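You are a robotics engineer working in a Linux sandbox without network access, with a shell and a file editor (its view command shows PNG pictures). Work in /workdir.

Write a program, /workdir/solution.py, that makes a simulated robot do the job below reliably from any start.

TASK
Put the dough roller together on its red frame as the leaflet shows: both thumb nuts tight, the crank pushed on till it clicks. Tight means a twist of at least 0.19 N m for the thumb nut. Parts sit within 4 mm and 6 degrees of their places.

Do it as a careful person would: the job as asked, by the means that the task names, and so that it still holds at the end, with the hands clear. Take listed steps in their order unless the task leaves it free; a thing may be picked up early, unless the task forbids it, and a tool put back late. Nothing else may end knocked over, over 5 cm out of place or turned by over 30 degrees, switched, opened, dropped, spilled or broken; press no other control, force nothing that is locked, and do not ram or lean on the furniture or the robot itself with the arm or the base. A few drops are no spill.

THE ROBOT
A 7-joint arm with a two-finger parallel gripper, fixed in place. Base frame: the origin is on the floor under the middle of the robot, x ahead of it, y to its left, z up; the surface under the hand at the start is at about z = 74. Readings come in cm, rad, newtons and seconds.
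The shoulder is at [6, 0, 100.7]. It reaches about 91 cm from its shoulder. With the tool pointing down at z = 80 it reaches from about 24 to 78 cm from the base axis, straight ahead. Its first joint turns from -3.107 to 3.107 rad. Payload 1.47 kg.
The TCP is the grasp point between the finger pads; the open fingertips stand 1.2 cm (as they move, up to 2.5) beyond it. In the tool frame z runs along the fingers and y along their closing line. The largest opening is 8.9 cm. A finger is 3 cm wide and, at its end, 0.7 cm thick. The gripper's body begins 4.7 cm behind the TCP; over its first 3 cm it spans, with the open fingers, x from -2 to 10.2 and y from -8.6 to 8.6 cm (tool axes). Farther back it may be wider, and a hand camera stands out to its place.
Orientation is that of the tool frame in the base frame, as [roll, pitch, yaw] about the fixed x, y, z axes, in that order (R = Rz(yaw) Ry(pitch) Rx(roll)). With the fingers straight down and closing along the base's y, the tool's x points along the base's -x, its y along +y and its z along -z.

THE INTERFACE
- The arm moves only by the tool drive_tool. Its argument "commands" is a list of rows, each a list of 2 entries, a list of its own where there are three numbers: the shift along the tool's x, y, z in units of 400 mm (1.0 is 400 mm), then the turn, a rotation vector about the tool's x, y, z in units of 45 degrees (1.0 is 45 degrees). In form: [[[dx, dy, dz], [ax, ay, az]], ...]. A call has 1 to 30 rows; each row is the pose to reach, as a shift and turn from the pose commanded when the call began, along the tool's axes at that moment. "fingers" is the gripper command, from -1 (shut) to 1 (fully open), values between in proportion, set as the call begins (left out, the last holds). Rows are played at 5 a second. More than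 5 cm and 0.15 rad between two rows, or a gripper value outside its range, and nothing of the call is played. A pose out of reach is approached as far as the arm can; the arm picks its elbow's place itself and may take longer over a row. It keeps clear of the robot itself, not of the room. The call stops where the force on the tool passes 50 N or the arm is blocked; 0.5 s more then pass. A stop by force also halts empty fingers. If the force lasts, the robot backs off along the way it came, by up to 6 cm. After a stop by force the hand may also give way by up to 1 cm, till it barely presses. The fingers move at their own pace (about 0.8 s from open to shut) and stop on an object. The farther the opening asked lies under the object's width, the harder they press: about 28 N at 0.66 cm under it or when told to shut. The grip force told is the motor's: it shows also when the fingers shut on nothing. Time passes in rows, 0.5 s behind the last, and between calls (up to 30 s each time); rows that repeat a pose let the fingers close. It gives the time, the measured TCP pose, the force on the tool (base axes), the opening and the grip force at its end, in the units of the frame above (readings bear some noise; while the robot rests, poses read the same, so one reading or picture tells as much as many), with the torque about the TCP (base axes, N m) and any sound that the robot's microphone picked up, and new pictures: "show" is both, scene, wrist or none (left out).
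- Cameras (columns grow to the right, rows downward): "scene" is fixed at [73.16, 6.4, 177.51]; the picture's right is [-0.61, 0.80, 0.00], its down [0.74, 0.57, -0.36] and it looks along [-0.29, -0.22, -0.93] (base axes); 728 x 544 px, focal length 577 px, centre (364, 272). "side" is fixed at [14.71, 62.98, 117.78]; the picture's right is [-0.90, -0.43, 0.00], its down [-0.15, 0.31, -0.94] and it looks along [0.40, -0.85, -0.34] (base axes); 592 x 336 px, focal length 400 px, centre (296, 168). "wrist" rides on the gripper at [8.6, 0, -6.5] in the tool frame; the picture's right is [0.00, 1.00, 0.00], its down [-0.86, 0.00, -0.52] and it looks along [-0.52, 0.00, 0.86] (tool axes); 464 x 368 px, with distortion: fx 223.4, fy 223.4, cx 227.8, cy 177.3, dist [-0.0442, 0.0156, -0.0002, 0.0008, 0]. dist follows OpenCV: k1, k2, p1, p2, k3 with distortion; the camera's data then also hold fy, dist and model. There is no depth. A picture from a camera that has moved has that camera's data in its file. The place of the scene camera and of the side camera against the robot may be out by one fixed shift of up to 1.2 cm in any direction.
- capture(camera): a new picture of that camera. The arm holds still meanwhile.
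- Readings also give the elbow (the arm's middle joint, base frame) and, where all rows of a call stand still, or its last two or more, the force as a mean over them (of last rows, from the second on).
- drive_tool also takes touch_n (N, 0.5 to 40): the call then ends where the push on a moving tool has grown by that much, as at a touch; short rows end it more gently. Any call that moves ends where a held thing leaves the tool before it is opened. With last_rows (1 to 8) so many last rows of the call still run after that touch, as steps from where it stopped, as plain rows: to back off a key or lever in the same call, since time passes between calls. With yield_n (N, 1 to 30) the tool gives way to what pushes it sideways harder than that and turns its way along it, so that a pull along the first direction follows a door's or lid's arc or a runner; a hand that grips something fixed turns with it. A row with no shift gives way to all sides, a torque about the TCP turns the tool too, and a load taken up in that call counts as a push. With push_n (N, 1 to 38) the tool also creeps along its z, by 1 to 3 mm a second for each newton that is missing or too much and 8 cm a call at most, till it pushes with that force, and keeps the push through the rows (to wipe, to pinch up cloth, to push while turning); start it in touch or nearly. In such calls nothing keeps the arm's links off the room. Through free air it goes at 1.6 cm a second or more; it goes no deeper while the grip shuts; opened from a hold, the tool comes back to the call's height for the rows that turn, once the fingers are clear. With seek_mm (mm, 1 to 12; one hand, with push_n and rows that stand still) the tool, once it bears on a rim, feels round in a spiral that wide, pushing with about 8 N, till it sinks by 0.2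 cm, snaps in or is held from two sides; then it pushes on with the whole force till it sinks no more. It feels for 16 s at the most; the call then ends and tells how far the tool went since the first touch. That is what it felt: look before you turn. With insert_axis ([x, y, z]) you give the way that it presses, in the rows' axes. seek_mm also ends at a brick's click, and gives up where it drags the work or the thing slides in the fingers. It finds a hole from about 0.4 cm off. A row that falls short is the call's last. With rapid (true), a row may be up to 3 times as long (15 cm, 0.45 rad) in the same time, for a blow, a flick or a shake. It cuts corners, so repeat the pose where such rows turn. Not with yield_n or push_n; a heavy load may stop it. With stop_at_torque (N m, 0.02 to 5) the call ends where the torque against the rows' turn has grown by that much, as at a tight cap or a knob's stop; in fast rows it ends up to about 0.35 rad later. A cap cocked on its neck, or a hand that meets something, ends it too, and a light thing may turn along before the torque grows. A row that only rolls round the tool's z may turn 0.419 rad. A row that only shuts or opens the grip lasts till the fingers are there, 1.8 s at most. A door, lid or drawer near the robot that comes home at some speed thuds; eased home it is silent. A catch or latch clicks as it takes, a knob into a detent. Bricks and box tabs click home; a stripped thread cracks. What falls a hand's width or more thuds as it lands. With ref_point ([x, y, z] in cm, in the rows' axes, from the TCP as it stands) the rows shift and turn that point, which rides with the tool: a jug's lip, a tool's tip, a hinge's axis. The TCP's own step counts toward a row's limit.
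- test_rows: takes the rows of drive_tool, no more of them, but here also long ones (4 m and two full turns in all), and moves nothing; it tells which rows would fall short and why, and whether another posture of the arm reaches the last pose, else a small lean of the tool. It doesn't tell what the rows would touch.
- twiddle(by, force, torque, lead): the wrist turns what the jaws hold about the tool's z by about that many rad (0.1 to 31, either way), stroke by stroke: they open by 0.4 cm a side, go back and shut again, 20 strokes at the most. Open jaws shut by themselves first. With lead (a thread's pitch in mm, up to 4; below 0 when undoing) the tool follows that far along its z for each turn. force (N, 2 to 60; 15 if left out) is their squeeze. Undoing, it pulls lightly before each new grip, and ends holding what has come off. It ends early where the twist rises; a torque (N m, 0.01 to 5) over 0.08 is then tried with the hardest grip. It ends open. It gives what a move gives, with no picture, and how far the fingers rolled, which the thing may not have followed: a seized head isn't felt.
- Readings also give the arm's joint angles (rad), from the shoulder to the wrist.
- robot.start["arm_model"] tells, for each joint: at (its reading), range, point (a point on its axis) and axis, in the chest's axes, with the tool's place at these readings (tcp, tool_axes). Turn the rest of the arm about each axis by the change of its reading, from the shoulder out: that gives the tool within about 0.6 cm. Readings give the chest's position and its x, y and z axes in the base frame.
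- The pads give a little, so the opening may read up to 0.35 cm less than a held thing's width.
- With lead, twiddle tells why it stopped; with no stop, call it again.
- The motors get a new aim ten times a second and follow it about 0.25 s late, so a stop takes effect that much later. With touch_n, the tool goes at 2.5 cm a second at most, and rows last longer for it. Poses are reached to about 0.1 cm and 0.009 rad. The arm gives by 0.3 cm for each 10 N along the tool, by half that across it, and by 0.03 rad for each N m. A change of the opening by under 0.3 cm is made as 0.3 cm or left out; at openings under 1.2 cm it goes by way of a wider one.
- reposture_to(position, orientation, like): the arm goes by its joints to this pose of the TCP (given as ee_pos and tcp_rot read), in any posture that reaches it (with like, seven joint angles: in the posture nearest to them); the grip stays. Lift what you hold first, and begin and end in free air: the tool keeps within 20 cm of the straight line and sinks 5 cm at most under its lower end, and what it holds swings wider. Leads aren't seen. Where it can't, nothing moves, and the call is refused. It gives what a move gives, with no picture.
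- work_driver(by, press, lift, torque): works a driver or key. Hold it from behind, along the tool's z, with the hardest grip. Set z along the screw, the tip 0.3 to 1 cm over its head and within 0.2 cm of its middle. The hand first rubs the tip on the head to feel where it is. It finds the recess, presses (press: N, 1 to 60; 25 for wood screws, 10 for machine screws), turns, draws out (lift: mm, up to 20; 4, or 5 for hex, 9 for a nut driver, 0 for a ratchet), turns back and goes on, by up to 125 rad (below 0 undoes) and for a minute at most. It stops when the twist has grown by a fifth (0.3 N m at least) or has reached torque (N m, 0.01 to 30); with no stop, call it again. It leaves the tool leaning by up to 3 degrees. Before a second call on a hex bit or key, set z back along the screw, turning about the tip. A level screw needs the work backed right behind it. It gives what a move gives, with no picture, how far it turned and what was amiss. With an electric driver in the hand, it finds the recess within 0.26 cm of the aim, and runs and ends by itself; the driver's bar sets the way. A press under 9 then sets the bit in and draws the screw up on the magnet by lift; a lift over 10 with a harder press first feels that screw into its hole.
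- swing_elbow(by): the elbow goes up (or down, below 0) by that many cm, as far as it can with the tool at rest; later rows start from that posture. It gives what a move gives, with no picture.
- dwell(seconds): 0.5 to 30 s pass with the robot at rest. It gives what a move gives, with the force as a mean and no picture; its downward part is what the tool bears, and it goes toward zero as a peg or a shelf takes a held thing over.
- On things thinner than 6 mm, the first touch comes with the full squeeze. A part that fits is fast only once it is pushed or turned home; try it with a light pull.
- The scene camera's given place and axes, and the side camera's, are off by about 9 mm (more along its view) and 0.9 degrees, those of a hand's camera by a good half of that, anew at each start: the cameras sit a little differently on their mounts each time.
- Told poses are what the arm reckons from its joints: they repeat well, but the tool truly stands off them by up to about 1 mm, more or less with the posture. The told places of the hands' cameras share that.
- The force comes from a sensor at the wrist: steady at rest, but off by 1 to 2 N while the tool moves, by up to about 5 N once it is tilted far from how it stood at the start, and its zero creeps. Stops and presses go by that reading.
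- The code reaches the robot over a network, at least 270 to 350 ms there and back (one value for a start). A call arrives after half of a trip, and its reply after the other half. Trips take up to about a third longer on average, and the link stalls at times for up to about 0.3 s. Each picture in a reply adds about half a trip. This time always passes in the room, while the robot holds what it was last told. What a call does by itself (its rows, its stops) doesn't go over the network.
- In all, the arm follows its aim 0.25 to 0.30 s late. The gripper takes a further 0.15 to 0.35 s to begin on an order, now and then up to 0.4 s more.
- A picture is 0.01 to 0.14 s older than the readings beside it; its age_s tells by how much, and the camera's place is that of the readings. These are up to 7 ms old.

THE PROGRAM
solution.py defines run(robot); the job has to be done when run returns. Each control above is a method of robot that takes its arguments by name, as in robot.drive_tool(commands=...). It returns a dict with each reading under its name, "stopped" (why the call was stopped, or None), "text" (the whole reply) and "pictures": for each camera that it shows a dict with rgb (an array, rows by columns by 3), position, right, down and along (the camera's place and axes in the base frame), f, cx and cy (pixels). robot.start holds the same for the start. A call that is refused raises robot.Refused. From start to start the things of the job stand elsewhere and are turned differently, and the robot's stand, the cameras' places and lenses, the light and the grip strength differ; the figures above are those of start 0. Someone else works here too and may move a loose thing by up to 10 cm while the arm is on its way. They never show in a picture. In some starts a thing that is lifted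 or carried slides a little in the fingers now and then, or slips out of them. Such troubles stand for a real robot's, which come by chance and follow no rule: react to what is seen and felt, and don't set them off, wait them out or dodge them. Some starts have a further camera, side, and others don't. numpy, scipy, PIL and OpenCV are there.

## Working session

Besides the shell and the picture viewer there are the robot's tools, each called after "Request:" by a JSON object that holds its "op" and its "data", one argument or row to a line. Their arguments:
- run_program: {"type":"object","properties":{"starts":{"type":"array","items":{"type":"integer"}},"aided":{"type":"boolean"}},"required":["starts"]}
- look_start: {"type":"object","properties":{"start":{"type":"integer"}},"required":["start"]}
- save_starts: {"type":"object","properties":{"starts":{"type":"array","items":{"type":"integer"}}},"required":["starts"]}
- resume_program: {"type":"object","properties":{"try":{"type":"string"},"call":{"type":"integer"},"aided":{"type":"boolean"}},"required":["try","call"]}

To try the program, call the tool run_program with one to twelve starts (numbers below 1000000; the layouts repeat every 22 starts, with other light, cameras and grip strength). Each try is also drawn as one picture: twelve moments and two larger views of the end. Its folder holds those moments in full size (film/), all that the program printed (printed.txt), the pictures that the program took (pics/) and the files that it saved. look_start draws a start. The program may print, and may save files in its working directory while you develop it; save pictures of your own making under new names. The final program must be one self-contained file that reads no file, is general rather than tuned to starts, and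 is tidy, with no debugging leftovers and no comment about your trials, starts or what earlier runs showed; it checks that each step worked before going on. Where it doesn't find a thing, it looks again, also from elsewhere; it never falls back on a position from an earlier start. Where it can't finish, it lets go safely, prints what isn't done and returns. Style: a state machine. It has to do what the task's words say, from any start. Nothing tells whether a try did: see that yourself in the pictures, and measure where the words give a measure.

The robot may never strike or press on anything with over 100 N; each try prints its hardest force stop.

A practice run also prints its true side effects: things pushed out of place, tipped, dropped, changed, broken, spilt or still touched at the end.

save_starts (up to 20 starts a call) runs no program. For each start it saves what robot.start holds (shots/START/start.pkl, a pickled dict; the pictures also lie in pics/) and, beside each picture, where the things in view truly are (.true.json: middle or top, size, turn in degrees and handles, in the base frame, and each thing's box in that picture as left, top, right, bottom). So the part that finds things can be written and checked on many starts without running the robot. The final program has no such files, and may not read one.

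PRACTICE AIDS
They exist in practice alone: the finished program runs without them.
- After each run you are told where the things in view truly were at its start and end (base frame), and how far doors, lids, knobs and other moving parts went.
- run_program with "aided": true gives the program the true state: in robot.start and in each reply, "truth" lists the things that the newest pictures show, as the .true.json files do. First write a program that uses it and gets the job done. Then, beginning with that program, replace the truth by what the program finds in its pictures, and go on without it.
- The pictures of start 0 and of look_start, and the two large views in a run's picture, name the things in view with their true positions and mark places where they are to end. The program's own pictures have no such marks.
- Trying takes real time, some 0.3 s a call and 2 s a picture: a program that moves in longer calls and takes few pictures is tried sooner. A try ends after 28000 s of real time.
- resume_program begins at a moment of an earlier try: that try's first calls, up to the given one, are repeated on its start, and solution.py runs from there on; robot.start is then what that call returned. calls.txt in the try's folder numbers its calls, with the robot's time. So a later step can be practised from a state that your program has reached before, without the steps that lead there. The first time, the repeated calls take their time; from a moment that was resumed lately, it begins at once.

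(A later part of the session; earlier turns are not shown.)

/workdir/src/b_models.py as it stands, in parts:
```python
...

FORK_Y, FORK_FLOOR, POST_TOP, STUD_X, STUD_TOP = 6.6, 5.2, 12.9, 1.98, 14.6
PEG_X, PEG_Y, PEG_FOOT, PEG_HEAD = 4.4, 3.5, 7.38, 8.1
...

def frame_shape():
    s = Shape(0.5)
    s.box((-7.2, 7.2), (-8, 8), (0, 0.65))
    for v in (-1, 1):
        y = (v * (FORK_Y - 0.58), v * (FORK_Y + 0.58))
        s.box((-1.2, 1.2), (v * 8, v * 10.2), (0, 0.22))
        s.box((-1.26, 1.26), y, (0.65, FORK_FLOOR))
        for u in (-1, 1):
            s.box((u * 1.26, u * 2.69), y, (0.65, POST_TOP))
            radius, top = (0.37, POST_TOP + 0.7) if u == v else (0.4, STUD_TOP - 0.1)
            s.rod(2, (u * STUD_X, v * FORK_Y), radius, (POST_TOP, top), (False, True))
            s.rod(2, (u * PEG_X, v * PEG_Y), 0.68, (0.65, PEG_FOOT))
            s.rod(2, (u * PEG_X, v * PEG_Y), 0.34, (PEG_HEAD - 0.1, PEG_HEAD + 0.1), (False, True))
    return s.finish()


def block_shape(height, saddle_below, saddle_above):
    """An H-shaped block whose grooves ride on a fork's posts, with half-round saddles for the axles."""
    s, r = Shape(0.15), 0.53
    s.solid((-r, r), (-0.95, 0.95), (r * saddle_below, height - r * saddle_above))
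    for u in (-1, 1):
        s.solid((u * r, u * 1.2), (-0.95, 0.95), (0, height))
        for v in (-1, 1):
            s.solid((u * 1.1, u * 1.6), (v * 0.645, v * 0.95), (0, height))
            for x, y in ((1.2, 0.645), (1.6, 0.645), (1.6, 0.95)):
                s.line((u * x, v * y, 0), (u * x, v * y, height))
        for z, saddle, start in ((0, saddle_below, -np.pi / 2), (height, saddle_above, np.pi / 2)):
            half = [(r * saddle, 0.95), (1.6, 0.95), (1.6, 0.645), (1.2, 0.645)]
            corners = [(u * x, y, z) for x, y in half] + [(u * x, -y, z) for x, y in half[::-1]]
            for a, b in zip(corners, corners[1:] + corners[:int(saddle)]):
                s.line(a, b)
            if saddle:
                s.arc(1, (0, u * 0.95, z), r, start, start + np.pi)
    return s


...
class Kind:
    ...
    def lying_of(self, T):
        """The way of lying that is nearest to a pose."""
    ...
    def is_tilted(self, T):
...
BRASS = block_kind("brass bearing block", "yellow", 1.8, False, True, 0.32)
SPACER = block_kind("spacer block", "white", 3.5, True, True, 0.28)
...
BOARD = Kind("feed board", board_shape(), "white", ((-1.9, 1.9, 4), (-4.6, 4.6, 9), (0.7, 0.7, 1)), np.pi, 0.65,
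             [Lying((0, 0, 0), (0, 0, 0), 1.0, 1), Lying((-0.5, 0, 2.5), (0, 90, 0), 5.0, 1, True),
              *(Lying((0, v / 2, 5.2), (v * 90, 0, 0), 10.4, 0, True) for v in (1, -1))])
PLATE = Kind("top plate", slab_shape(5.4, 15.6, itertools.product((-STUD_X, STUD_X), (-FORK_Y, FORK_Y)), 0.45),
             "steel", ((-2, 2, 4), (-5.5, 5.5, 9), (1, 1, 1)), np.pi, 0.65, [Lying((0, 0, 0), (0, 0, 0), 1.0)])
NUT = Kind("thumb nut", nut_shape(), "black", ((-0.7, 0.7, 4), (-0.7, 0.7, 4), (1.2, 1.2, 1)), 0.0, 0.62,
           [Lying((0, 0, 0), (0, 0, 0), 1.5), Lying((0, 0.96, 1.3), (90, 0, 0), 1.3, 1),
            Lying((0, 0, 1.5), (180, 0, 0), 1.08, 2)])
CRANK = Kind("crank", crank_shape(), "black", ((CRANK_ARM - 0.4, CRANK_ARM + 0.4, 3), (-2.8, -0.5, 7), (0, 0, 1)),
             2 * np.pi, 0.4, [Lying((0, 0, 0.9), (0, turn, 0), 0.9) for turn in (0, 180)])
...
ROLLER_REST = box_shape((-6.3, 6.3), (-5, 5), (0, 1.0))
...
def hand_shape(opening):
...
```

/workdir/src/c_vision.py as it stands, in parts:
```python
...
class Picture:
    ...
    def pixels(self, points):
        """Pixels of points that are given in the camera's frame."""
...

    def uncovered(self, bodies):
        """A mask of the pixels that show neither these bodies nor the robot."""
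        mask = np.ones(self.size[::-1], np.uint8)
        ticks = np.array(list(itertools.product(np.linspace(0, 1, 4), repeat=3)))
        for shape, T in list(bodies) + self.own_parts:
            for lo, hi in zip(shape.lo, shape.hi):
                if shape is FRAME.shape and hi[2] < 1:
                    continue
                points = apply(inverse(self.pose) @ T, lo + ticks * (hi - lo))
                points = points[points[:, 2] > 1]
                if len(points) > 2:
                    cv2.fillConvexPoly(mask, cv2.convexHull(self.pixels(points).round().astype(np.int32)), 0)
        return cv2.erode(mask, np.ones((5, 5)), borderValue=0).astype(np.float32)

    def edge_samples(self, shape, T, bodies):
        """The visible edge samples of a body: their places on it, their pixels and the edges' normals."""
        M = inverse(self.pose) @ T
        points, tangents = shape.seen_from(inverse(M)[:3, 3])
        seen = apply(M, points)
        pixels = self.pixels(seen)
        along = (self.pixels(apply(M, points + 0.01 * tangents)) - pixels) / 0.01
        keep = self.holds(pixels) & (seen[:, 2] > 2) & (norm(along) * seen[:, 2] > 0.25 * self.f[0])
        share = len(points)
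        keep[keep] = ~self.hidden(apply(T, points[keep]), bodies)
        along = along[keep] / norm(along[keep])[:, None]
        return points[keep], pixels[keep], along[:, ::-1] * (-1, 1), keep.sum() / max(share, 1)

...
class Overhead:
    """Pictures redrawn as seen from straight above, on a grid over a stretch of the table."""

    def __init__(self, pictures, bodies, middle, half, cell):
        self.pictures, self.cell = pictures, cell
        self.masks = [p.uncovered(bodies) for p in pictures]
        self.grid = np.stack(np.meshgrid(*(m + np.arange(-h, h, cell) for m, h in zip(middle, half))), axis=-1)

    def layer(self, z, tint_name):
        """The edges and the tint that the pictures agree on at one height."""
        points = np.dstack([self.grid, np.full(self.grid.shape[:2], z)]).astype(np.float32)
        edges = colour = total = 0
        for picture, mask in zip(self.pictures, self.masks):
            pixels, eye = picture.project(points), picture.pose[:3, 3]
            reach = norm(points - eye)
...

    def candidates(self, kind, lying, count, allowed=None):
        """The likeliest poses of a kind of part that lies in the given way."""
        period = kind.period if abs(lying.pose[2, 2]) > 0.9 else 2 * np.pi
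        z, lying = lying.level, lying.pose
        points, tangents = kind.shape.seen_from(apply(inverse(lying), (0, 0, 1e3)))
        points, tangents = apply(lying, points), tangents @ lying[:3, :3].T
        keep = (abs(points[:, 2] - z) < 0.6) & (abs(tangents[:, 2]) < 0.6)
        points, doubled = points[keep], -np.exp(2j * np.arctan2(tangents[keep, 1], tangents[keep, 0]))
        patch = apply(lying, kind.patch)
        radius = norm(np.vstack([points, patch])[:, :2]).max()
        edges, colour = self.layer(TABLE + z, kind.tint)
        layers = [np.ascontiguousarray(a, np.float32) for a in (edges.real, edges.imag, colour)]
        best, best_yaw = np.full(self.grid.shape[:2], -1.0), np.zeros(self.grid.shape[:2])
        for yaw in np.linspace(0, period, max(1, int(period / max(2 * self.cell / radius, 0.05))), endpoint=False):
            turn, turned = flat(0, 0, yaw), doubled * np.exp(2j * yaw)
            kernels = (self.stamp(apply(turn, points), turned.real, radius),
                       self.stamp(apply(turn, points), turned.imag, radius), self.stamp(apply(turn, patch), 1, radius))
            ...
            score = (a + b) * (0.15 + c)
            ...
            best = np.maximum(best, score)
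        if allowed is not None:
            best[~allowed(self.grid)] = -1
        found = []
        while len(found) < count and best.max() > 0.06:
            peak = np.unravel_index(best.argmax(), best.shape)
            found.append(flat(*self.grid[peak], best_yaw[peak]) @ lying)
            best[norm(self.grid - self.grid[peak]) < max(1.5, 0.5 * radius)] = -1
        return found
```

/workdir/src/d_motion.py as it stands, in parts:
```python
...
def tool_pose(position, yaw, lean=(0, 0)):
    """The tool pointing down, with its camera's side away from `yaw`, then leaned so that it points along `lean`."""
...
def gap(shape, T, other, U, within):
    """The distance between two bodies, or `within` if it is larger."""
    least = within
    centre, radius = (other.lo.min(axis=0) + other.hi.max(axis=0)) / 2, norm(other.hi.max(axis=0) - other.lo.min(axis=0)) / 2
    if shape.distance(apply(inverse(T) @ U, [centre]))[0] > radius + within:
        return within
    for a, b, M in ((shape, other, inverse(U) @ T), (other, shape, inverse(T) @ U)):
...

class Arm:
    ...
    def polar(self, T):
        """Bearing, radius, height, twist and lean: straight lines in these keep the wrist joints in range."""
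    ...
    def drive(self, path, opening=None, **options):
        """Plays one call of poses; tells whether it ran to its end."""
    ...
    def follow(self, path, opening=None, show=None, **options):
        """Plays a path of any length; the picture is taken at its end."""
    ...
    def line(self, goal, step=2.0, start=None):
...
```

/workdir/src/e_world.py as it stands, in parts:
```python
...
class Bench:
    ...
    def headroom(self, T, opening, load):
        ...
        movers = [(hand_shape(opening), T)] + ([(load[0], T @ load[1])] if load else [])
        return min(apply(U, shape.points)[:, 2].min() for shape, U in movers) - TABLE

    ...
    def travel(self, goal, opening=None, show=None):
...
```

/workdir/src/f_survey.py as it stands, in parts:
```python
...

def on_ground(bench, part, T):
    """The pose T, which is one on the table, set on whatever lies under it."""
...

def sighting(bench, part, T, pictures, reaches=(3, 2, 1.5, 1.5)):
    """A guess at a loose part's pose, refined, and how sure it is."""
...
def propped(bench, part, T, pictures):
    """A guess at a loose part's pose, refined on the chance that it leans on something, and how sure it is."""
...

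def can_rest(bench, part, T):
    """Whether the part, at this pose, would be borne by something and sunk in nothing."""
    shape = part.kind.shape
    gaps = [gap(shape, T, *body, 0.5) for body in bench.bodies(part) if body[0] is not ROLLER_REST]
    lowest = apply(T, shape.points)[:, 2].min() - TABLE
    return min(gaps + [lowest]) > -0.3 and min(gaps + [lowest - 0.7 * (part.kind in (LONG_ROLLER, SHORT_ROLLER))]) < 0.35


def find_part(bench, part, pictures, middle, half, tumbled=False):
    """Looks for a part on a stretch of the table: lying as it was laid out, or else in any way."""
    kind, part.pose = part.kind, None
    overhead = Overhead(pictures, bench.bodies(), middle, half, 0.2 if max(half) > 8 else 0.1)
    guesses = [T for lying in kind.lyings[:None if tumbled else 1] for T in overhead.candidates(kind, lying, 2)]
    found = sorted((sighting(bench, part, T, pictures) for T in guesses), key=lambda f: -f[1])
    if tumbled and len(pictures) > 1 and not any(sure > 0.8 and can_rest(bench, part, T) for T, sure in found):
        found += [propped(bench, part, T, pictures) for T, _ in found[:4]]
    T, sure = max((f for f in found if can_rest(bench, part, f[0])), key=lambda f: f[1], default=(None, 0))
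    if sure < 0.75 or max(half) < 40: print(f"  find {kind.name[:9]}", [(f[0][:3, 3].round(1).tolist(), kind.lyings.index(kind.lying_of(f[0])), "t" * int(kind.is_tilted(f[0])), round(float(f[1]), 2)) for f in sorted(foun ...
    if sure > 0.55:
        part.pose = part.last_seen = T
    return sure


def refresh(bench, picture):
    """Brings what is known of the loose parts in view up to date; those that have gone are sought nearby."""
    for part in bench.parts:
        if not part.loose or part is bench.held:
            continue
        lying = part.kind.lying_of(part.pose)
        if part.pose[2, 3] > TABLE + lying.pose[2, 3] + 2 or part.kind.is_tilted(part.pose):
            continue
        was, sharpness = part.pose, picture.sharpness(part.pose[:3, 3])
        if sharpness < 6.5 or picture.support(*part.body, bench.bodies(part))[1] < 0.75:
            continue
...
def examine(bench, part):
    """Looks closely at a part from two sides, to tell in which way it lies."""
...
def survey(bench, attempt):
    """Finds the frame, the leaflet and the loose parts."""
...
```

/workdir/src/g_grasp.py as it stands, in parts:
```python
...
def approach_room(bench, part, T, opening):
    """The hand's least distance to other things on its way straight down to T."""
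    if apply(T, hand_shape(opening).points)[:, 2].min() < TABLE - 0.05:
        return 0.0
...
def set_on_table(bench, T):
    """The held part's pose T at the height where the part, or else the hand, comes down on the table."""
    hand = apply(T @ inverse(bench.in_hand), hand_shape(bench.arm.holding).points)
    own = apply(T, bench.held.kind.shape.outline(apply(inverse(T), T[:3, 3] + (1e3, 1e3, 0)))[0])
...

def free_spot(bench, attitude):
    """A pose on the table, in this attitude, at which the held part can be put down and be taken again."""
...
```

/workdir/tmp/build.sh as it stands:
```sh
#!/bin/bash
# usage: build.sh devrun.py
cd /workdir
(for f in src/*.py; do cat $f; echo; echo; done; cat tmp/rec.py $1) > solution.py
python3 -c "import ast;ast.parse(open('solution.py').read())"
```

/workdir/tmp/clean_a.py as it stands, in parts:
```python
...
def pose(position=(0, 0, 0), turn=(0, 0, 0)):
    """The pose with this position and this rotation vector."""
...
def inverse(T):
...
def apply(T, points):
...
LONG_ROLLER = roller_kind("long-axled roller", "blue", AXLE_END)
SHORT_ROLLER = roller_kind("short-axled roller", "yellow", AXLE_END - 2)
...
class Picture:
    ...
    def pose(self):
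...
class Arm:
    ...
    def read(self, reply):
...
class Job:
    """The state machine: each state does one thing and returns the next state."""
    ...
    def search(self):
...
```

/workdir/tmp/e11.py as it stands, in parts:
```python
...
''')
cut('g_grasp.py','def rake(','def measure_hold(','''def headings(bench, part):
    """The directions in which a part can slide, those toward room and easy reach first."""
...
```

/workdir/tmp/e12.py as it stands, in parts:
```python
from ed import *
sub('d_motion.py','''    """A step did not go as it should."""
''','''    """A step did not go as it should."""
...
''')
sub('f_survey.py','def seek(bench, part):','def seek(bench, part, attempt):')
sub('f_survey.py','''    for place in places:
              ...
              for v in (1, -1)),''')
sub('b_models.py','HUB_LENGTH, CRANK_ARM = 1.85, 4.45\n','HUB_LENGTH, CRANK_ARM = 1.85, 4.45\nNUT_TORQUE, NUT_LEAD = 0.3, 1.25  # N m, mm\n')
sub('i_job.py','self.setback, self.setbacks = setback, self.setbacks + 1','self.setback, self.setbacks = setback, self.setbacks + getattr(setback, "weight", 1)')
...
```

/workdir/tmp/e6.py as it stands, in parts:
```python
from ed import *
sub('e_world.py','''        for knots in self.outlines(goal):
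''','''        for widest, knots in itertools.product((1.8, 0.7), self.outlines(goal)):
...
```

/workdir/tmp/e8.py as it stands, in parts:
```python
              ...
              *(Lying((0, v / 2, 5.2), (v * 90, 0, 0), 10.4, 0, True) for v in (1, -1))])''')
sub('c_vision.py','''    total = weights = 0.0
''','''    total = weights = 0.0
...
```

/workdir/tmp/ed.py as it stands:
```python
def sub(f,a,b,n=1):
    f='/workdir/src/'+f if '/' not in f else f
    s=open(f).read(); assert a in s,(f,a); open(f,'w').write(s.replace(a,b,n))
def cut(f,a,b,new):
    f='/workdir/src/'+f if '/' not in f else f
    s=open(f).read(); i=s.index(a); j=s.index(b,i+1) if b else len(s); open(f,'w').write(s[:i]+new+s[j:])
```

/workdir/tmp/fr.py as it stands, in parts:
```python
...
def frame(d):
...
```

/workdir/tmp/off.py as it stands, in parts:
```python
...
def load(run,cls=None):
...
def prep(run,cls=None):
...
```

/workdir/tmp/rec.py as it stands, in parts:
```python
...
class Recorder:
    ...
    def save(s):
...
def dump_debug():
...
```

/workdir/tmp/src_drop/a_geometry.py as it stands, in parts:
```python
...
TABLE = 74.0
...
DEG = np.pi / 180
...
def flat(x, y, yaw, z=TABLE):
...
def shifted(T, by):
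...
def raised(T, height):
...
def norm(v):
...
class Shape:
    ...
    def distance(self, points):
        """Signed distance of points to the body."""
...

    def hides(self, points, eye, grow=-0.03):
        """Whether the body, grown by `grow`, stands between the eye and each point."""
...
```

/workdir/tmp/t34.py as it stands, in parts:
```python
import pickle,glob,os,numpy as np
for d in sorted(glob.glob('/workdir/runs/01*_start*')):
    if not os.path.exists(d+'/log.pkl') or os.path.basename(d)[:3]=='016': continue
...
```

```bash
cd /workdir; python3 tmp/lg.py 019_start50 126 133 | cut -c1-220; python3 tmp/lg.py 019_start51 68 74 | cut -c1-220; python3 tmp/lg.py 019_start47 141 146| cut -c1-220; grep -h "lost at" runs/019*/out.txt; sed -i 's#/workdir/runs/01\*_start#/workdir/runs/019*_start#' tmp/t34.py; python3 tmp/t34.py; python3 tmp/t22.py 19
```

```text
126 drive 2 {'fingers': -0.24} 365.5 [53.53, -38.32, 81.09] F [0.7, 0.2, 0.0] w 3.39  
127 drive 7 {'touch_n': 4} 367.7 [53.45, -38.32, 77.8] F [0.4, 0.2, -0.2] w 3.39  
128 drive 5 {'show': 'wrist', 'fingers': -1.0} 370.2 [53.46, -38.33, 77.84] F [0.3, 0.1, 0.2] w 1.92  
129 drive 2 {} 371.9 [53.43, -38.29, 81.86] F [0.6, 0.1, -0.3] w 1.92  
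130 drive 19 {'show': 'wrist'} 375.7 [55.99, -4.97, 93.88] F [0.2, -0.2, -0.2] w 0.0 stopped in row 15: the held thing left the tool; the command {'heard': 'thud'}
131 drive 4 {'fingers': -0.44} 378.2 [56.01, -4.94, 93.9] F [0.4, 0.2, -0.2] w 2.5  
132 drive 2 {} 379.5 [55.98, -4.93, 96.01] F [0.3, 0.3, -0.2] w 2.5  
133 drive 4 {'show': 'wrist', 'fingers': 0.57} 381.2 [51.6, 1.96, 95.17] F [0.2, 0.2, -0.1] w 7.04  
68 drive 2 {'fingers': -0.24} 223.1 [58.6, -14.01, 81.8] F [-0.2, -0.1, -0.3] w 3.43  
69 drive 7 {'touch_n': 4} 225.3 [58.57, -14.01, 78.61] F [0.1, 0.3, -0.3] w 3.43  
70 drive 5 {'show': 'wrist', 'fingers': -1.0} 227.8 [58.59, -14.0, 78.63] F [0.1, 0.5, -0.2] w 1.92  
71 drive 2 {} 229.5 [58.59, -13.97, 82.63] F [0.1, 0.2, -0.5] w 1.92  
72 drive 27 {'show': 'wrist'} 232.5 [69.82, 4.59, 84.92] F [-0.3, -0.6, -0.3] w 0.0 stopped in row 9: the held thing left the tool; the commande 
73 drive 4 {'fingers': -0.44} 235.1 [69.84, 4.56, 84.91] F [0.0, 0.4, 0.1] w 2.48  
74 drive 6 {} 237.2 [69.78, 4.59, 95.98] F [0.3, 0.3, -0.7] w 2.48  
141 drive 7 {'touch_n': 4} 406.3 [70.04, -7.02, 76.47] F [0.1, 0.9, 0.2] w 5.87  
142 drive 5 {'show': 'wrist', 'fingers': -1.0} 408.8 [70.07, -7.04, 76.52] F [0.4, 0.8, 0.2] w 5.05  
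143 drive 2 {} 410.4 [70.01, -7.04, 80.41] F [0.4, 0.6, -0.8] w 5.05  
144 drive 20 {} 417.6 [66.84, -22.82, 99.98] F [0.7, 1.5, 0.9] w 1.16 stopped in row 19: the held thing left the tool; the command {'heard': 'thud'}
145 drive 4 {'fingers': 0.26} 419.9 [66.84, -22.84, 99.96] F [0.3, 1.2, 1.0] w 5.61  
146 drive 14 {'show': 'wrist', 'fingers': 1.0} 423.7 [70.98, -23.03, 92.76] F [0.1, 0.8, 0.0] w 8.88  
  lost at [ 3.8 28.7  8. ] # 149
  lost at [-7.4 -0.1 13.8] # 134
  lost at [-10.  -21.3  10.4] # 100
  lost at [ 8.5  1.6 22.1] # 144
  lost at [-0.  -6.6 16. ] # 130
  lost at [ -2.  -20.8   9.2] # 256
  lost at [13.6  3.2  6.3] # 72
019_start45 149 after 10.8 calls 3 moved [1.3 1.5 9.5] None stopped in row 12: the held thing left the tool; the commanded pose is now the m
019_start46 134 after 8.5 calls 3 moved [ 2.6 29.5  3.5] None stopped in row 11: the held thing left the tool; the commanded pose is now the m
019_start47 100 after 3.9 calls 2 moved [ 3.8 10.8 10.4] thud stopped in row 5: the held thing left the tool; the commanded pose is now the me
019_start47 144 after 8.8 calls 2 moved [ -3.2 -15.8  23.5] thud stopped in row 19: the held thing left the tool; the commanded pose is now the m
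019_start50 130 after 5.5 calls 2 moved [ 2.5 33.4 16. ] thud stopped in row 15: the held thing left the tool; the commanded pose is now the m
019_start50 256 after 1.4 calls 1 moved [0. 0. 4.] None stopped in row 2: the held thing left the tool; the commanded pose is now the me
019_start51 72 after 4.7 calls 2 moved [11.2 18.6  6.3] None stopped in row 9: the held thing left the tool; the commanded pose is now the me
019_start44 br br' br lo sp sp sh to to fe' fe fe' fe
019_start45 br br lo sp sp' sp sh to to' to(0.21) fe'(0.18) fe fe'LOST fe'(0.16) fe fe'(0.25) fe
019_start46 br br lo sp(0.17) sp sp sp sh to to fe' feLOST fe' fe fe' fe
019_start47 br br lo sp sp sh to toLOST to' to fe' fe'LOST
019_start48 br br lo sp sp sh to to' to fe' fe fe' fe' fe to' to th th cr
019_start49 br br' br lo sp sp sh to to fe' fe' fe' fe' fe' fe' fe' fe' fe' fe' fe' fe' fe' fe' fe' fe' fe' fe' fe' fe' fe' fe' fe' fe' fe' fe' fe' fe' fe' fe' fe' fe'
019_start50 br br lo sp sp(0.61) sp sp sh toLOST to' to'(0.17) to' to to'(0.16) to fe' fe' fe' feLOST fe' fe fe' fe' fe
019_start51 br br' br lo sp spLOST
```

View /workdir/runs/019_start51/film.png

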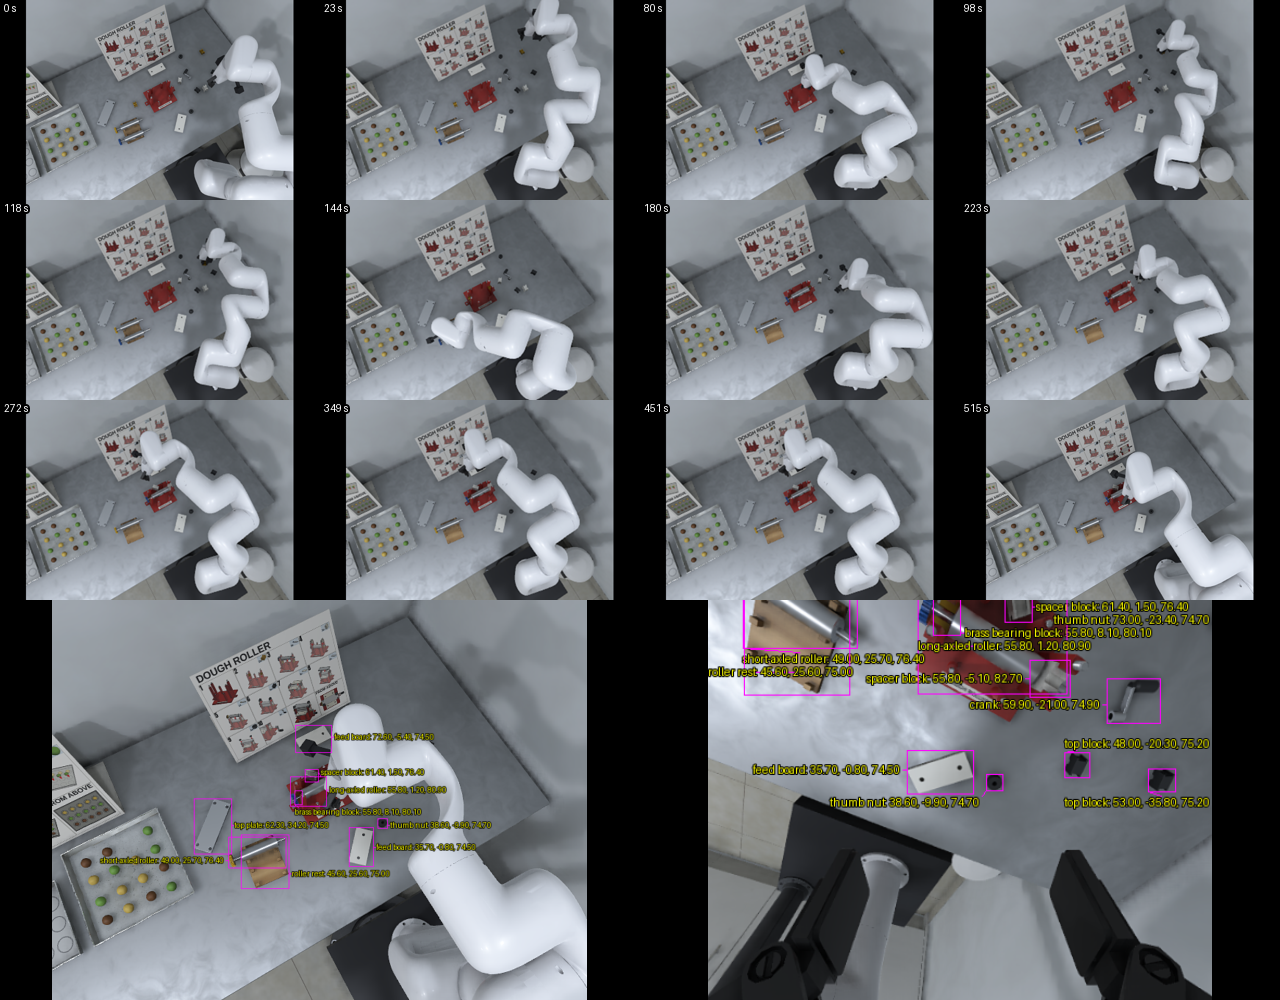

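```bash
cd /workdir/tmp; cat > t35.py <<'E'
from off import *
import re,os
for d in sorted(glob.glob('/workdir/runs/01[789]*_start*')):
    st,log=pickle.load(open(d+'/log.pkl','rb'))
    fs=sorted(glob.glob(d+'/state*'))
    if not fs: continue
    F=pickle.load(open(fs[0],'rb'))['frame']; lines=open(d+'/out.txt').read().splitlines()
    losts=[k for k,l in enumerate(lines) if 'lost at' in l]; n=0
    for i,(nm,kw,r,_) in enumerate(log):
        if nm=='drive_tool' and r['stopped'] and 'left' in r['stopped']:
            prev=[l[2] for l in log[:i] if 'ee_pos' in l[2]][-1]
            A=pose(prev['ee_pos'],Rotation.from_euler('xyz',prev['tcp_rot']).as_rotvec())
            row=int(re.search(r'row (\d+)',r['stopped']).group(1))
            P=np.array([A[:3,3]]+[apply(A,np.array(c[0])*40) for c in kw['commands']])
            P=apply(inverse(F),P)
            k=losts[n]; n+=1
            name=[l for l in lines[:k] if ' # ' in l and l[0]!=' '][-1][:9]
            f=None
            for l in lines[k:]:
                m=re.match(r"  find "+name+r".*?\[\(\[(.*?)\], (\d), '(t?)', ([\d.]+)",l)
                if m and float(m.group(4))>0.9: f=apply(inverse(F),eval(m.group(1))); break
            print(os.path.basename(d),name,'row',row,'of',len(P)-1,'stop',apply(inverse(F),r['ee_pos']).round(),'found',f if f is None else f.round(),r.get('heard'))
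            print('     ',' '.join('%d,%d,%d'%tuple(p.round()) for p in P[:row+1][-12:]))
E
python3 t35.py
```

```text
017_start38 feed boar row 18 of 23 stop [-14.  10.  14.] found None None
      -12,14,14 -12,13,14 -13,13,14 -13,13,14 -13,12,14 -13,12,14 -13,12,14 -13,11,14 -13,11,14 -13,11,14 -14,11,14 -14,10,14
017_start41 feed boar row 2 of 2 stop [15.  7.  6.] found None None
      15,7,2 15,7,4 15,7,6
017_start41 feed boar row 2 of 2 stop [-17. -24.  16.] found None None
      -17,-24,12 -17,-24,14 -17,-24,16
017_start41 feed boar row 9 of 19 stop [-20. -36.  11.] found None None
      -20,-37,7 -20,-37,9 -20,-37,11 -20,-37,11 -20,-37,11 -20,-37,11 -20,-36,11 -20,-36,11 -20,-36,11 -20,-36,11
017_start41 feed boar row 30 of 30 stop [-24. -30.  12.] found None None
      -23,-32,12 -23,-32,12 -23,-31,12 -23,-31,12 -23,-31,12 -24,-31,12 -24,-31,12 -24,-30,12 -24,-30,12 -24,-30,12 -24,-30,12 -24,-30,12
018_start38 brass bea row 2 of 2 stop [-12.  13.   7.] found [-12.  13.   0.] None
      -12,13,3 -12,13,5 -12,13,7
018_start38 thumb nut row 3 of 11 stop [ -3. -17.  16.] found [ -3. -17.   0.] None
      -3,-17,7 -3,-17,10 -3,-17,14 -3,-17,17
018_start41 top block row 8 of 8 stop [  8. -14.   6.] found [  5. -14.   2.] None
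      14,-16,7 13,-16,7 12,-16,7 11,-15,7 11,-15,6 10,-14,6 9,-14,6 8,-14,6 8,-14,6
018_start41 feed boar row 15 of 17 stop [ 8.  7. 13.] found None None
      13,3,17 13,5,17 13,7,17 10,7,17 8,7,17 8,7,16 8,7,16 8,7,15 8,7,15 8,7,14 8,7,13 8,7,12
019_start45 feed boar row 12 of 21 stop [ 3. 26. 12.] found [ 2. 23.  0.] None
      3,25,12 3,25,12 3,25,12 3,25,12 3,26,12 3,26,12 3,26,12 3,26,12 3,26,12 3,26,12 3,26,12 3,26,12
019_start46 feed boar row 11 of 16 stop [-9.  6. 15.] found [-15.  -0.   0.] None
      -11,0,17 -11,1,17 -11,2,17 -12,4,17 -12,5,17 -13,6,17 -11,6,17 -9,6,17 -9,6,16 -9,6,16 -9,6,15 -9,6,15
019_start47 top block row 5 of 29 stop [-10. -21.  14.] found [ -7. -25.   1.] thud
      -14,-32,8 -14,-32,11 -14,-32,14 -12,-28,14 -11,-24,14 -10,-20,14
019_start47 feed boar row 19 of 20 stop [11.  1. 26.] found None thud
      14,14,26 14,12,26 14,11,26 13,10,26 13,8,26 13,7,26 13,6,26 12,5,26 12,3,26 11,2,26 11,1,26 11,0,26
019_start50 top block row 15 of 19 stop [ 0. -7. 20.] found [ -6. -36.   2.] thud
      0,-29,11 1,-25,11 1,-22,11 0,-18,11 0,-15,11 0,-15,14 0,-15,17 0,-15,20 0,-12,20 0,-9,20 0,-6,20 0,-6,20
019_start50 feed boar row 2 of 2 stop [ -4. -20.  16.] found None None
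      -4,-20,12 -4,-20,14 -4,-20,16
019_start51 spacer bl row 9 of 27 stop [14.  3. 11.] found [ 4. -1.  2.] None
      3,-15,9 3,-15,11 6,-15,11 9,-15,11 12,-15,11 13,-11,11 13,-7,11 14,-4,11 14,0,11 14,4,11
```

```bash
cd /workdir/tmp; cat > e14.py <<'E'
from ed import *
sub('a_geometry.py','''    def hides(self, points, eye''','''    def lowest(self, T):
        """The height of the body's lowest point at this pose."""
        reach = abs(T[2, :3]) * (self.hi - self.lo) / 2
        for k in np.flatnonzero(self.round >= 0):
            across = np.arange(3) != self.round[k]
            reach[k, across] = norm(reach[k, across]) / 2
        return (apply(T, (self.hi + self.lo) / 2)[:, 2] - reach.sum(axis=1)).min()

    def middle(self, T):
        return apply(T, (self.lo.min(axis=0) + self.hi.max(axis=0)) / 2)

    def hides(self, points, eye''')
cut('c_vision.py','    def uncovered','    def edge_samples','''    def uncovered(self, bodies, ground=TABLE):
        """A mask of the pixels that show neither the robot nor what these bodies have above a height."""
        mask = np.ones(self.size[::-1], np.uint8)
        ticks = np.array(list(itertools.product(np.linspace(0, 1, 4), repeat=3)))
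        for shape, T in list(bodies) + self.own_parts:
            for lo, hi in zip(shape.lo, shape.hi):
                points = apply(T, lo + ticks * (hi - lo))
                if points[:, 2].max() < ground + 0.45:
                    continue
                points = apply(inverse(self.pose), np.maximum(points, (-np.inf, -np.inf, ground)))
                points = points[points[:, 2] > 1]
                if len(points) > 2:
                    cv2.fillConvexPoly(mask, cv2.convexHull(self.pixels(points).round().astype(np.int32)), 0)
        return cv2.erode(mask, np.ones((5, 5)), borderValue=0).astype(np.float32)

''')
sub('c_vision.py','''on a grid over a stretch of the table."""

    def __init__(self, pictures, bodies, middle, half, cell):
        self.pictures, self.cell = pictures, cell
        self.masks = [p.uncovered(bodies) for p in pictures]
''','''on a grid over a stretch of the table or of a higher ground."""

    def __init__(self, pictures, bodies, middle, half, cell, ground=TABLE):
        self.pictures, self.cell, self.ground = pictures, cell, ground
        self.masks = [p.uncovered(bodies, ground) for p in pictures]
''')
sub('c_vision.py','count, allowed=None):','count):')
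sub('c_vision.py','''        if allowed is not None:
            best[~allowed(self.grid)] = -1
''','')
sub('c_vision.py','self.layer(TABLE + z, kind.tint)','self.layer(self.ground + z, kind.tint)')
sub('c_vision.py','flat(*self.grid[peak], best_yaw[peak]) @ lying','flat(*self.grid[peak], best_yaw[peak], self.ground) @ lying')
cut('f_survey.py','def on_ground','def sighting','''def grounds(bench, part):
    """The middles of the raised flat tops on which a dropped part may come to lie."""
    slabs = [p for p in bench.parts if p.kind in (BOARD, PLATE) and p is not part and p.pose is not None]
    tops = [p.kind.shape.middle(p.pose) + 0.5 * Z for p in slabs if abs(p.pose[2, 2]) > 0.99]
    return tops + [T[:3, 3] + Z * height for T, height in ((bench.frame, BASE_TOP), (bench.rest, 0.8)) if T is not None]


''')
sub('f_survey.py','on_ground(bench, part, T)','T')
cut('f_survey.py','def can_rest','def refresh','''def can_rest(bench, part, T):
    """Whether the part, at this pose, would be borne by something and sunk in nothing."""
    shape = part.kind.shape
    cores, borne = apply(T, (shape.lo + shape.hi) / 2), shape.lowest(T) < TABLE + 0.35
    for other, U in bench.bodies(part):
        room = min(gap(shape, T, other, U, 0.5), other.distance(apply(inverse(U), cores)).min())
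        if room < -0.35 and other is not ROLLER_REST:
            return False
        borne |= room < 0.35
    return borne and shape.lowest(T) > TABLE - 0.3


def find_part(bench, part, pictures, middle, half, tumbled=False):
    """Looks for a part on a stretch of the table: lying as it was laid out, or else in any way and on any thing."""
    kind, part.pose = part.kind, None
    bodies, cell = bench.bodies(), 0.2 if max(half) > 8 else 0.1
    overheads = [Overhead(pictures, bodies, middle, half, cell)]
    for top in grounds(bench, part) if tumbled else ():
        low, high = np.maximum(top[:2] - 12, middle - half), np.minimum(top[:2] + 12, middle + half)
        if (high - low > 6).all():
            overheads.append(Overhead(pictures, bodies, (low + high) / 2, (high - low) / 2, cell, top[2]))
    guesses = [T for overhead in overheads for lying in kind.lyings[:None if tumbled else 1]
               for T in overhead.candidates(kind, lying, 2)]
    found = sorted((sighting(bench, part, T, pictures) for T in guesses), key=lambda f: -f[1])
    if tumbled and len(pictures) > 1 and not any(sure > 0.8 and can_rest(bench, part, T) for T, sure in found):
        found = sorted(found + [propped(bench, part, T, pictures) for T, _ in found[:6]], key=lambda f: -f[1])
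    T, sure = next((f for f in found if f[1] > 0.55 and can_rest(bench, part, f[0])), (None, 0))
    if sure < 0.75 or max(half) < 40: print(f"  find {kind.name[:9]} {sure:.2f}", [(kind.shape.middle(f[0]).round(1).tolist(), kind.lyings.index(kind.lying_of(f[0])), "t" * int(kind.is_tilted(f[0])), round(float(f[1]), 2)) for f in found[:2]])  # DEV
    if T is not None:
        part.pose = part.last_seen = T


''')
sub('b_models.py','FORK_Y, FORK_FLOOR, POST_TOP, STUD_X, STUD_TOP = 6.6,','BASE_TOP, FORK_Y, FORK_FLOOR, POST_TOP, STUD_X, STUD_TOP = 0.65, 6.6,')
import re
f='/workdir/src/b_models.py'; s=open(f).read()
a=s.index('def frame_shape'); b=s.index('def block_shape')
s=s[:a]+s[a:b].replace('0.65','BASE_TOP')+s[b:]; open(f,'w').write(s)
sub('d_motion.py','''    centre, radius = (other.lo.min(axis=0) + other.hi.max(axis=0)) / 2, norm(other.hi.max(axis=0) - other.lo.min(axis=0)) / 2
    if shape.distance(apply(inverse(T) @ U, [centre]))[0] > radius + within:
''','''    radius = norm(other.hi.max(axis=0) - other.lo.min(axis=0)) / 2
    if shape.distance(other.middle(inverse(T) @ U)[None])[0] > radius + within:
''')
sub('e_world.py','return min(apply(U, shape.points)[:, 2].min() for shape, U in movers) - TABLE','return min(shape.lowest(U) for shape, U in movers) - TABLE')
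cut('g_grasp.py','    hand = apply(T @ inverse(bench.in_hand), hand_shape','def free_spot','''    hand = hand_shape(bench.arm.holding).lowest(T @ inverse(bench.in_hand))
    return raised(T, TABLE - min(bench.held.kind.shape.lowest(T), hand - 0.1))


''')
sub('g_grasp.py','if apply(T, hand_shape(opening).points)[:, 2].min() < TABLE - 0.05:','if hand_shape(opening).lowest(T) < TABLE - 0.05:')
E
python3 e14.py; cat > d7.py <<'E'
VERBOSE=False
LIMIT=[200,700]
def where(arm,name,near):
    r=arm.robot.capture(camera='wrist')
    c=[t for t in r['truth'] if name in str(t.get('name',t))]
    return min(c,key=lambda t:norm(np.array(t['middle'])-near)) if c else None
def trials(job):
    bench=job.bench; arm=bench.arm; job.survey(); hand=hand_shape(0)
    r=arm.robot.capture(camera='wrist'); print(str(r['truth'])[:600])
    for kind in (BOARD,SPACER,BRASS,NUT,CRANK,PLATE):
        part=min([p for p in bench.parts if p.kind is kind and p.loose],key=lambda p:abs(arm.polar(p.pose)[1]-55))
        for k,(lean,tw) in enumerate(((0,180),(30,180),(30,90))):
            mid=kind.shape.middle(part.pose); top=max(apply(part.pose,kind.shape.points)[:,2])
            if kind is CRANK: mid=apply(part.pose,(2.5,0.24,0)); top=TABLE+1.45
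            if kind is BRASS: mid=apply(part.pose,(0,0,0))
            b=arm.polar(pose(mid))[0]; out=np.array([np.cos(b),np.sin(b),0])
            T=tool_pose((0,0,0),b+tw*DEG,lean*DEG*out[:2]); pts=apply(T,hand.points); foot=pts[pts[:,2]<pts[:,2].min()+0.03].mean(axis=0)
            T=shifted(T,np.r_[mid[:2],top]-foot); sh=out*(-3 if k%2==0 else 3)
            try:
                bench.travel(raised(T,4),0)
            except Setback as e: print(kind.name,'no way'); continue
            arm.follow(arm.line(raised(T,0.8))); arm.follow(arm.line(raised(T,-0.8),0.2),touch_n=3)
            z=arm.at[2,3]-T[2,3]; F0=arm.force
            arm.drive([raised(arm.aim,-0.15)]*3); F1=arm.force
            arm.follow(arm.line(shifted(arm.aim,sh),0.4)); F2=arm.force
            arm.follow(arm.line(raised(arm.aim,7)),8)
            was=part.pose; part.pose=shifted(was,sh/2); examine(bench,part)
            if part.pose is None: print(kind.name,'gone'); break
            print('DRAG',kind.name,lean,tw,'z',round(z,2),F0,F1,F2,'moved',round((kind.shape.middle(part.pose)-kind.shape.middle(was))@sh/3,2),'lying',kind.lyings.index(kind.lying_of(part.pose)))
def run(robot):
    import sys
    robot=Recorder(robot); np.set_printoptions(suppress=True)
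    out=sys.stdout; sys.stdout=open('out.txt','w',buffering=1)
    try:
        job=Job(robot); trials(job)
    except Exception:
        traceback.print_exc(file=sys.stdout); traceback.print_exc(limit=-1,file=out)
    finally:
        sys.stdout=out
        robot.save(); dump_debug()
E
./build.sh tmp/d7.py; cat > t36.py <<'E'
from t33 import *
for run in ('019_start44','019_start46','019_start49'):
    b,W,log=prep(run); views=[W[k] for k in sorted(W)[1:7]]
    for part in b.parts:
        t=time.time(); find_part(b,part,views,apply(b.frame,(0,-7,0))[:2],abs(b.frame[:2,:2])@(32,46))
    print(run,[p.kind.name for p in b.parts if p.pose is None])
E
python3 t36.py
```

```text
  find long-axle 0.00 [([43.7, 12.0, 76.4], 0, '', 1.1), ([48.3, 14.3, 76.4], 0, '', 0.19)]
  find short-axl 0.00 [([50.5, 13.7, 76.4], 0, '', 1.04), ([45.6, 14.8, 76.4], 0, '', 0.13)]
019_start44 ['long-axled roller', 'short-axled roller']
  find long-axle 0.00 [([45.5, 29.8, 76.4], 0, '', 1.1), ([50.5, 29.8, 76.4], 0, '', 0.15)]
  find short-axl 0.00 [([52.6, 29.6, 76.4], 0, '', 0.85), ([49.6, -34.8, 76.4], 0, '', 0.07)]
  find feed boar 0.70 [([69.0, 16.6, 74.5], 0, '', 0.7), ([68.8, 19.5, 74.5], 0, '', 0.23)]
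019_start46 ['long-axled roller', 'short-axled roller']
  find long-axle 0.00 [([47.3, 9.0, 76.4], 0, '', 0.93), ([51.9, 11.3, 76.4], 0, '', 0.11)]
  find short-axl 0.00 [([53.7, 12.1, 76.4], 0, '', 1.08), ([48.6, 12.2, 76.4], 0, '', 0.17)]
019_start49 ['long-axled roller', 'short-axled roller']
```

```bash
cd /workdir/tmp; python3 - <<'E'
from ed import *
sub('f_survey.py','if f[1] > 0.55 and can_rest(bench, part, f[0])), (None, 0))','if f[1] > 0.55 and (not tumbled or can_rest(bench, part, f[0]))), (None, 0))')
sub('f_survey.py','''    cores, borne = apply(T, (shape.lo + shape.hi) / 2), shape.lowest(T) < TABLE + 0.35
''','''    cores = apply(T, (shape.lo + shape.hi) / 2)
    borne = shape.lowest(T) < TABLE + (1.0 if part.kind in (LONG_ROLLER, SHORT_ROLLER) else 0.35)
''')
E
python3 t36.py; ./build.sh tmp/d7.py
```

```text
019_start44 []
  find feed boar 0.70 [([69.0, 16.6, 74.5], 0, '', 0.7), ([68.8, 19.5, 74.5], 0, '', 0.23)]
019_start46 []
019_start49 []
```

Request:
{"op": "run_program", "data": {
  "starts": [48,44],
  "aided": true
}}

```text
start 48: the program ran to its end; ended at 428 s after 128 calls; force stops 2, the hardest at 68 N; side effects: none; picture: runs/020_start48/film.png
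truly, at the start (base frame, cm): brass bearing block middle [66.5, -32.1, 74.9], turned 76.0 degrees; brass bearing block middle [61.4, -20.8, 74.9], turned -156.0 degrees; spacer block middle [58.9, -28.1, 75.7], turned 77.0 degrees; spacer block middle [39.7, -16.7, 75.7], turned -109.0 degrees; top block middle [77.7, -41.6, 75.2], turned -20.0 degrees; top block middle [49.6, -28.3, 75.2], turned 125.0 degrees; long-axled roller middle [46.0, 20.9, 76.4], turned -32.0 degrees; short-axled roller middle [52.5, 18.1, 76.4], turned -32.0 degrees; feed board middle [65.2, 13.1, 74.5], turned 67.0 degrees; feed board middle [78.2, -14.3, 74.5], turned -84.0 degrees; top plate middle [70.8, -10.4, 74.5], turned 89.0 degrees; crank middle [69.2, -26.0, 74.9], turned 10.0 degrees; thumb nut middle [53.0, -41.7, 74.7], turned -31.0 degrees; thumb nut middle [48.5, -13.7, 74.7], turned -128.0 degrees; roller rest middle [49.4, 19.5, 75.0], turned -121.0 degrees
truly, at the end (base frame, cm): brass bearing block middle [66.5, -32.1, 74.9], turned 76.0 degrees; brass bearing block middle [58.6, -19.8, 74.9], turned -152.0 degrees; spacer block middle [55.4, -26.4, 75.7], turned 63.0 degrees; spacer block middle [39.7, -16.7, 75.7], turned -109.0 degrees; top block middle [77.7, -41.6, 75.2], turned -20.0 degrees; top block middle [49.6, -28.3, 75.2], turned 125.0 degrees; long-axled roller middle [46.0, 20.9, 76.4], turned -32.0 degrees; short-axled roller middle [52.5, 18.1, 76.4], turned -32.0 degrees; feed board middle [62.4, 12.4, 74.5], turned 65.0 degrees; feed board middle [78.2, -14.3, 74.5], turned -84.0 degrees; top plate middle [70.7, -10.4, 74.5], turned 89.0 degrees; crank middle [66.2, -25.2, 74.9], turned 10.0 degrees; thumb nut middle [50.2, -39.5, 74.7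], turned -23.0 degrees; thumb nut middle [48.5, -13.7, 74.7], turned -128.0 degrees; leaflet middle [93.2, -3.5, 87.3], turned -90.0 degrees; roller rest middle [49.4, 19.5, 75.0], turned -121.0 degrees
real 396 in calls 283

start 44: the program ran to its end; ended at 459 s after 149 calls; force stops 0; side effects: none; picture: runs/020_start44/film.png
truly, at the start (base frame, cm): brass bearing block middle [58.5, -53.7, 74.9], turned 139.0 degrees; brass bearing block middle [50.3, -48.3, 74.9], turned -135.0 degrees; spacer block middle [39.3, -2.8, 75.7], turned 152.0 degrees; spacer block middle [48.3, -26.1, 75.7], turned -47.0 degrees; top block middle [55.1, -35.1, 75.2], turned 163.0 degrees; top block middle [42.8, -18.9, 75.2], turned -168.0 degrees; long-axled roller middle [43.5, 12.4, 76.4], turned 6.0 degrees; short-axled roller middle [50.4, 14.1, 76.4], turned 6.0 degrees; feed board middle [71.0, -1.7, 74.5], turned 173.0 degrees; feed board middle [71.3, -22.3, 74.5], turned -162.0 degrees; top plate middle [62.4, 16.0, 74.5], turned 69.0 degrees; crank middle [72.5, -31.0, 74.9], turned 9.0 degrees; thumb nut middle [65.3, -40.2, 74.7], turned 36.0 degrees; thumb nut middle [48.1, -34.3, 74.7], turned -180.0 degrees
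truly, at the end (base frame, cm): brass bearing block middle [58.5, -53.7, 74.9], turned 139.0 degrees; brass bearing block middle [48.9, -46.7, 74.9], turned -137.0 degrees; spacer block middle [39.3, -2.8, 75.7], turned 152.0 degrees; spacer block middle [39.0, -23.9, 75.0], turned 139.0 degrees; top block middle [55.1, -35.1, 75.2], turned 163.0 degrees; top block middle [42.8, -18.9, 75.2], turned -168.0 degrees; long-axled roller middle [43.5, 12.4, 76.4], turned 6.0 degrees; short-axled roller middle [50.4, 14.1, 76.4], turned 6.0 degrees; feed board middle [68.0, -1.5, 74.5], turned 172.0 degrees; feed board middle [71.3, -22.3, 74.5], turned -162.0 degrees; top plate middle [59.7, 15.5, 74.5], turned 65.0 degrees; crank middle [72.4, -31.0, 74.9], turned 9.0 degrees; thumb nut middle [65.3, -40.2, 74.7], turned 36.0 degrees; thumb nut middle [44.2, -31.4, 74.7], turned -179.0 degrees; chilled dough ball middle [63.7, 36.4, 75.6], turned -108.0 degrees; chilled dough ball middle [57.9, 36.2, 75.6], turned -67.0 degrees
real 408 in calls 313
```

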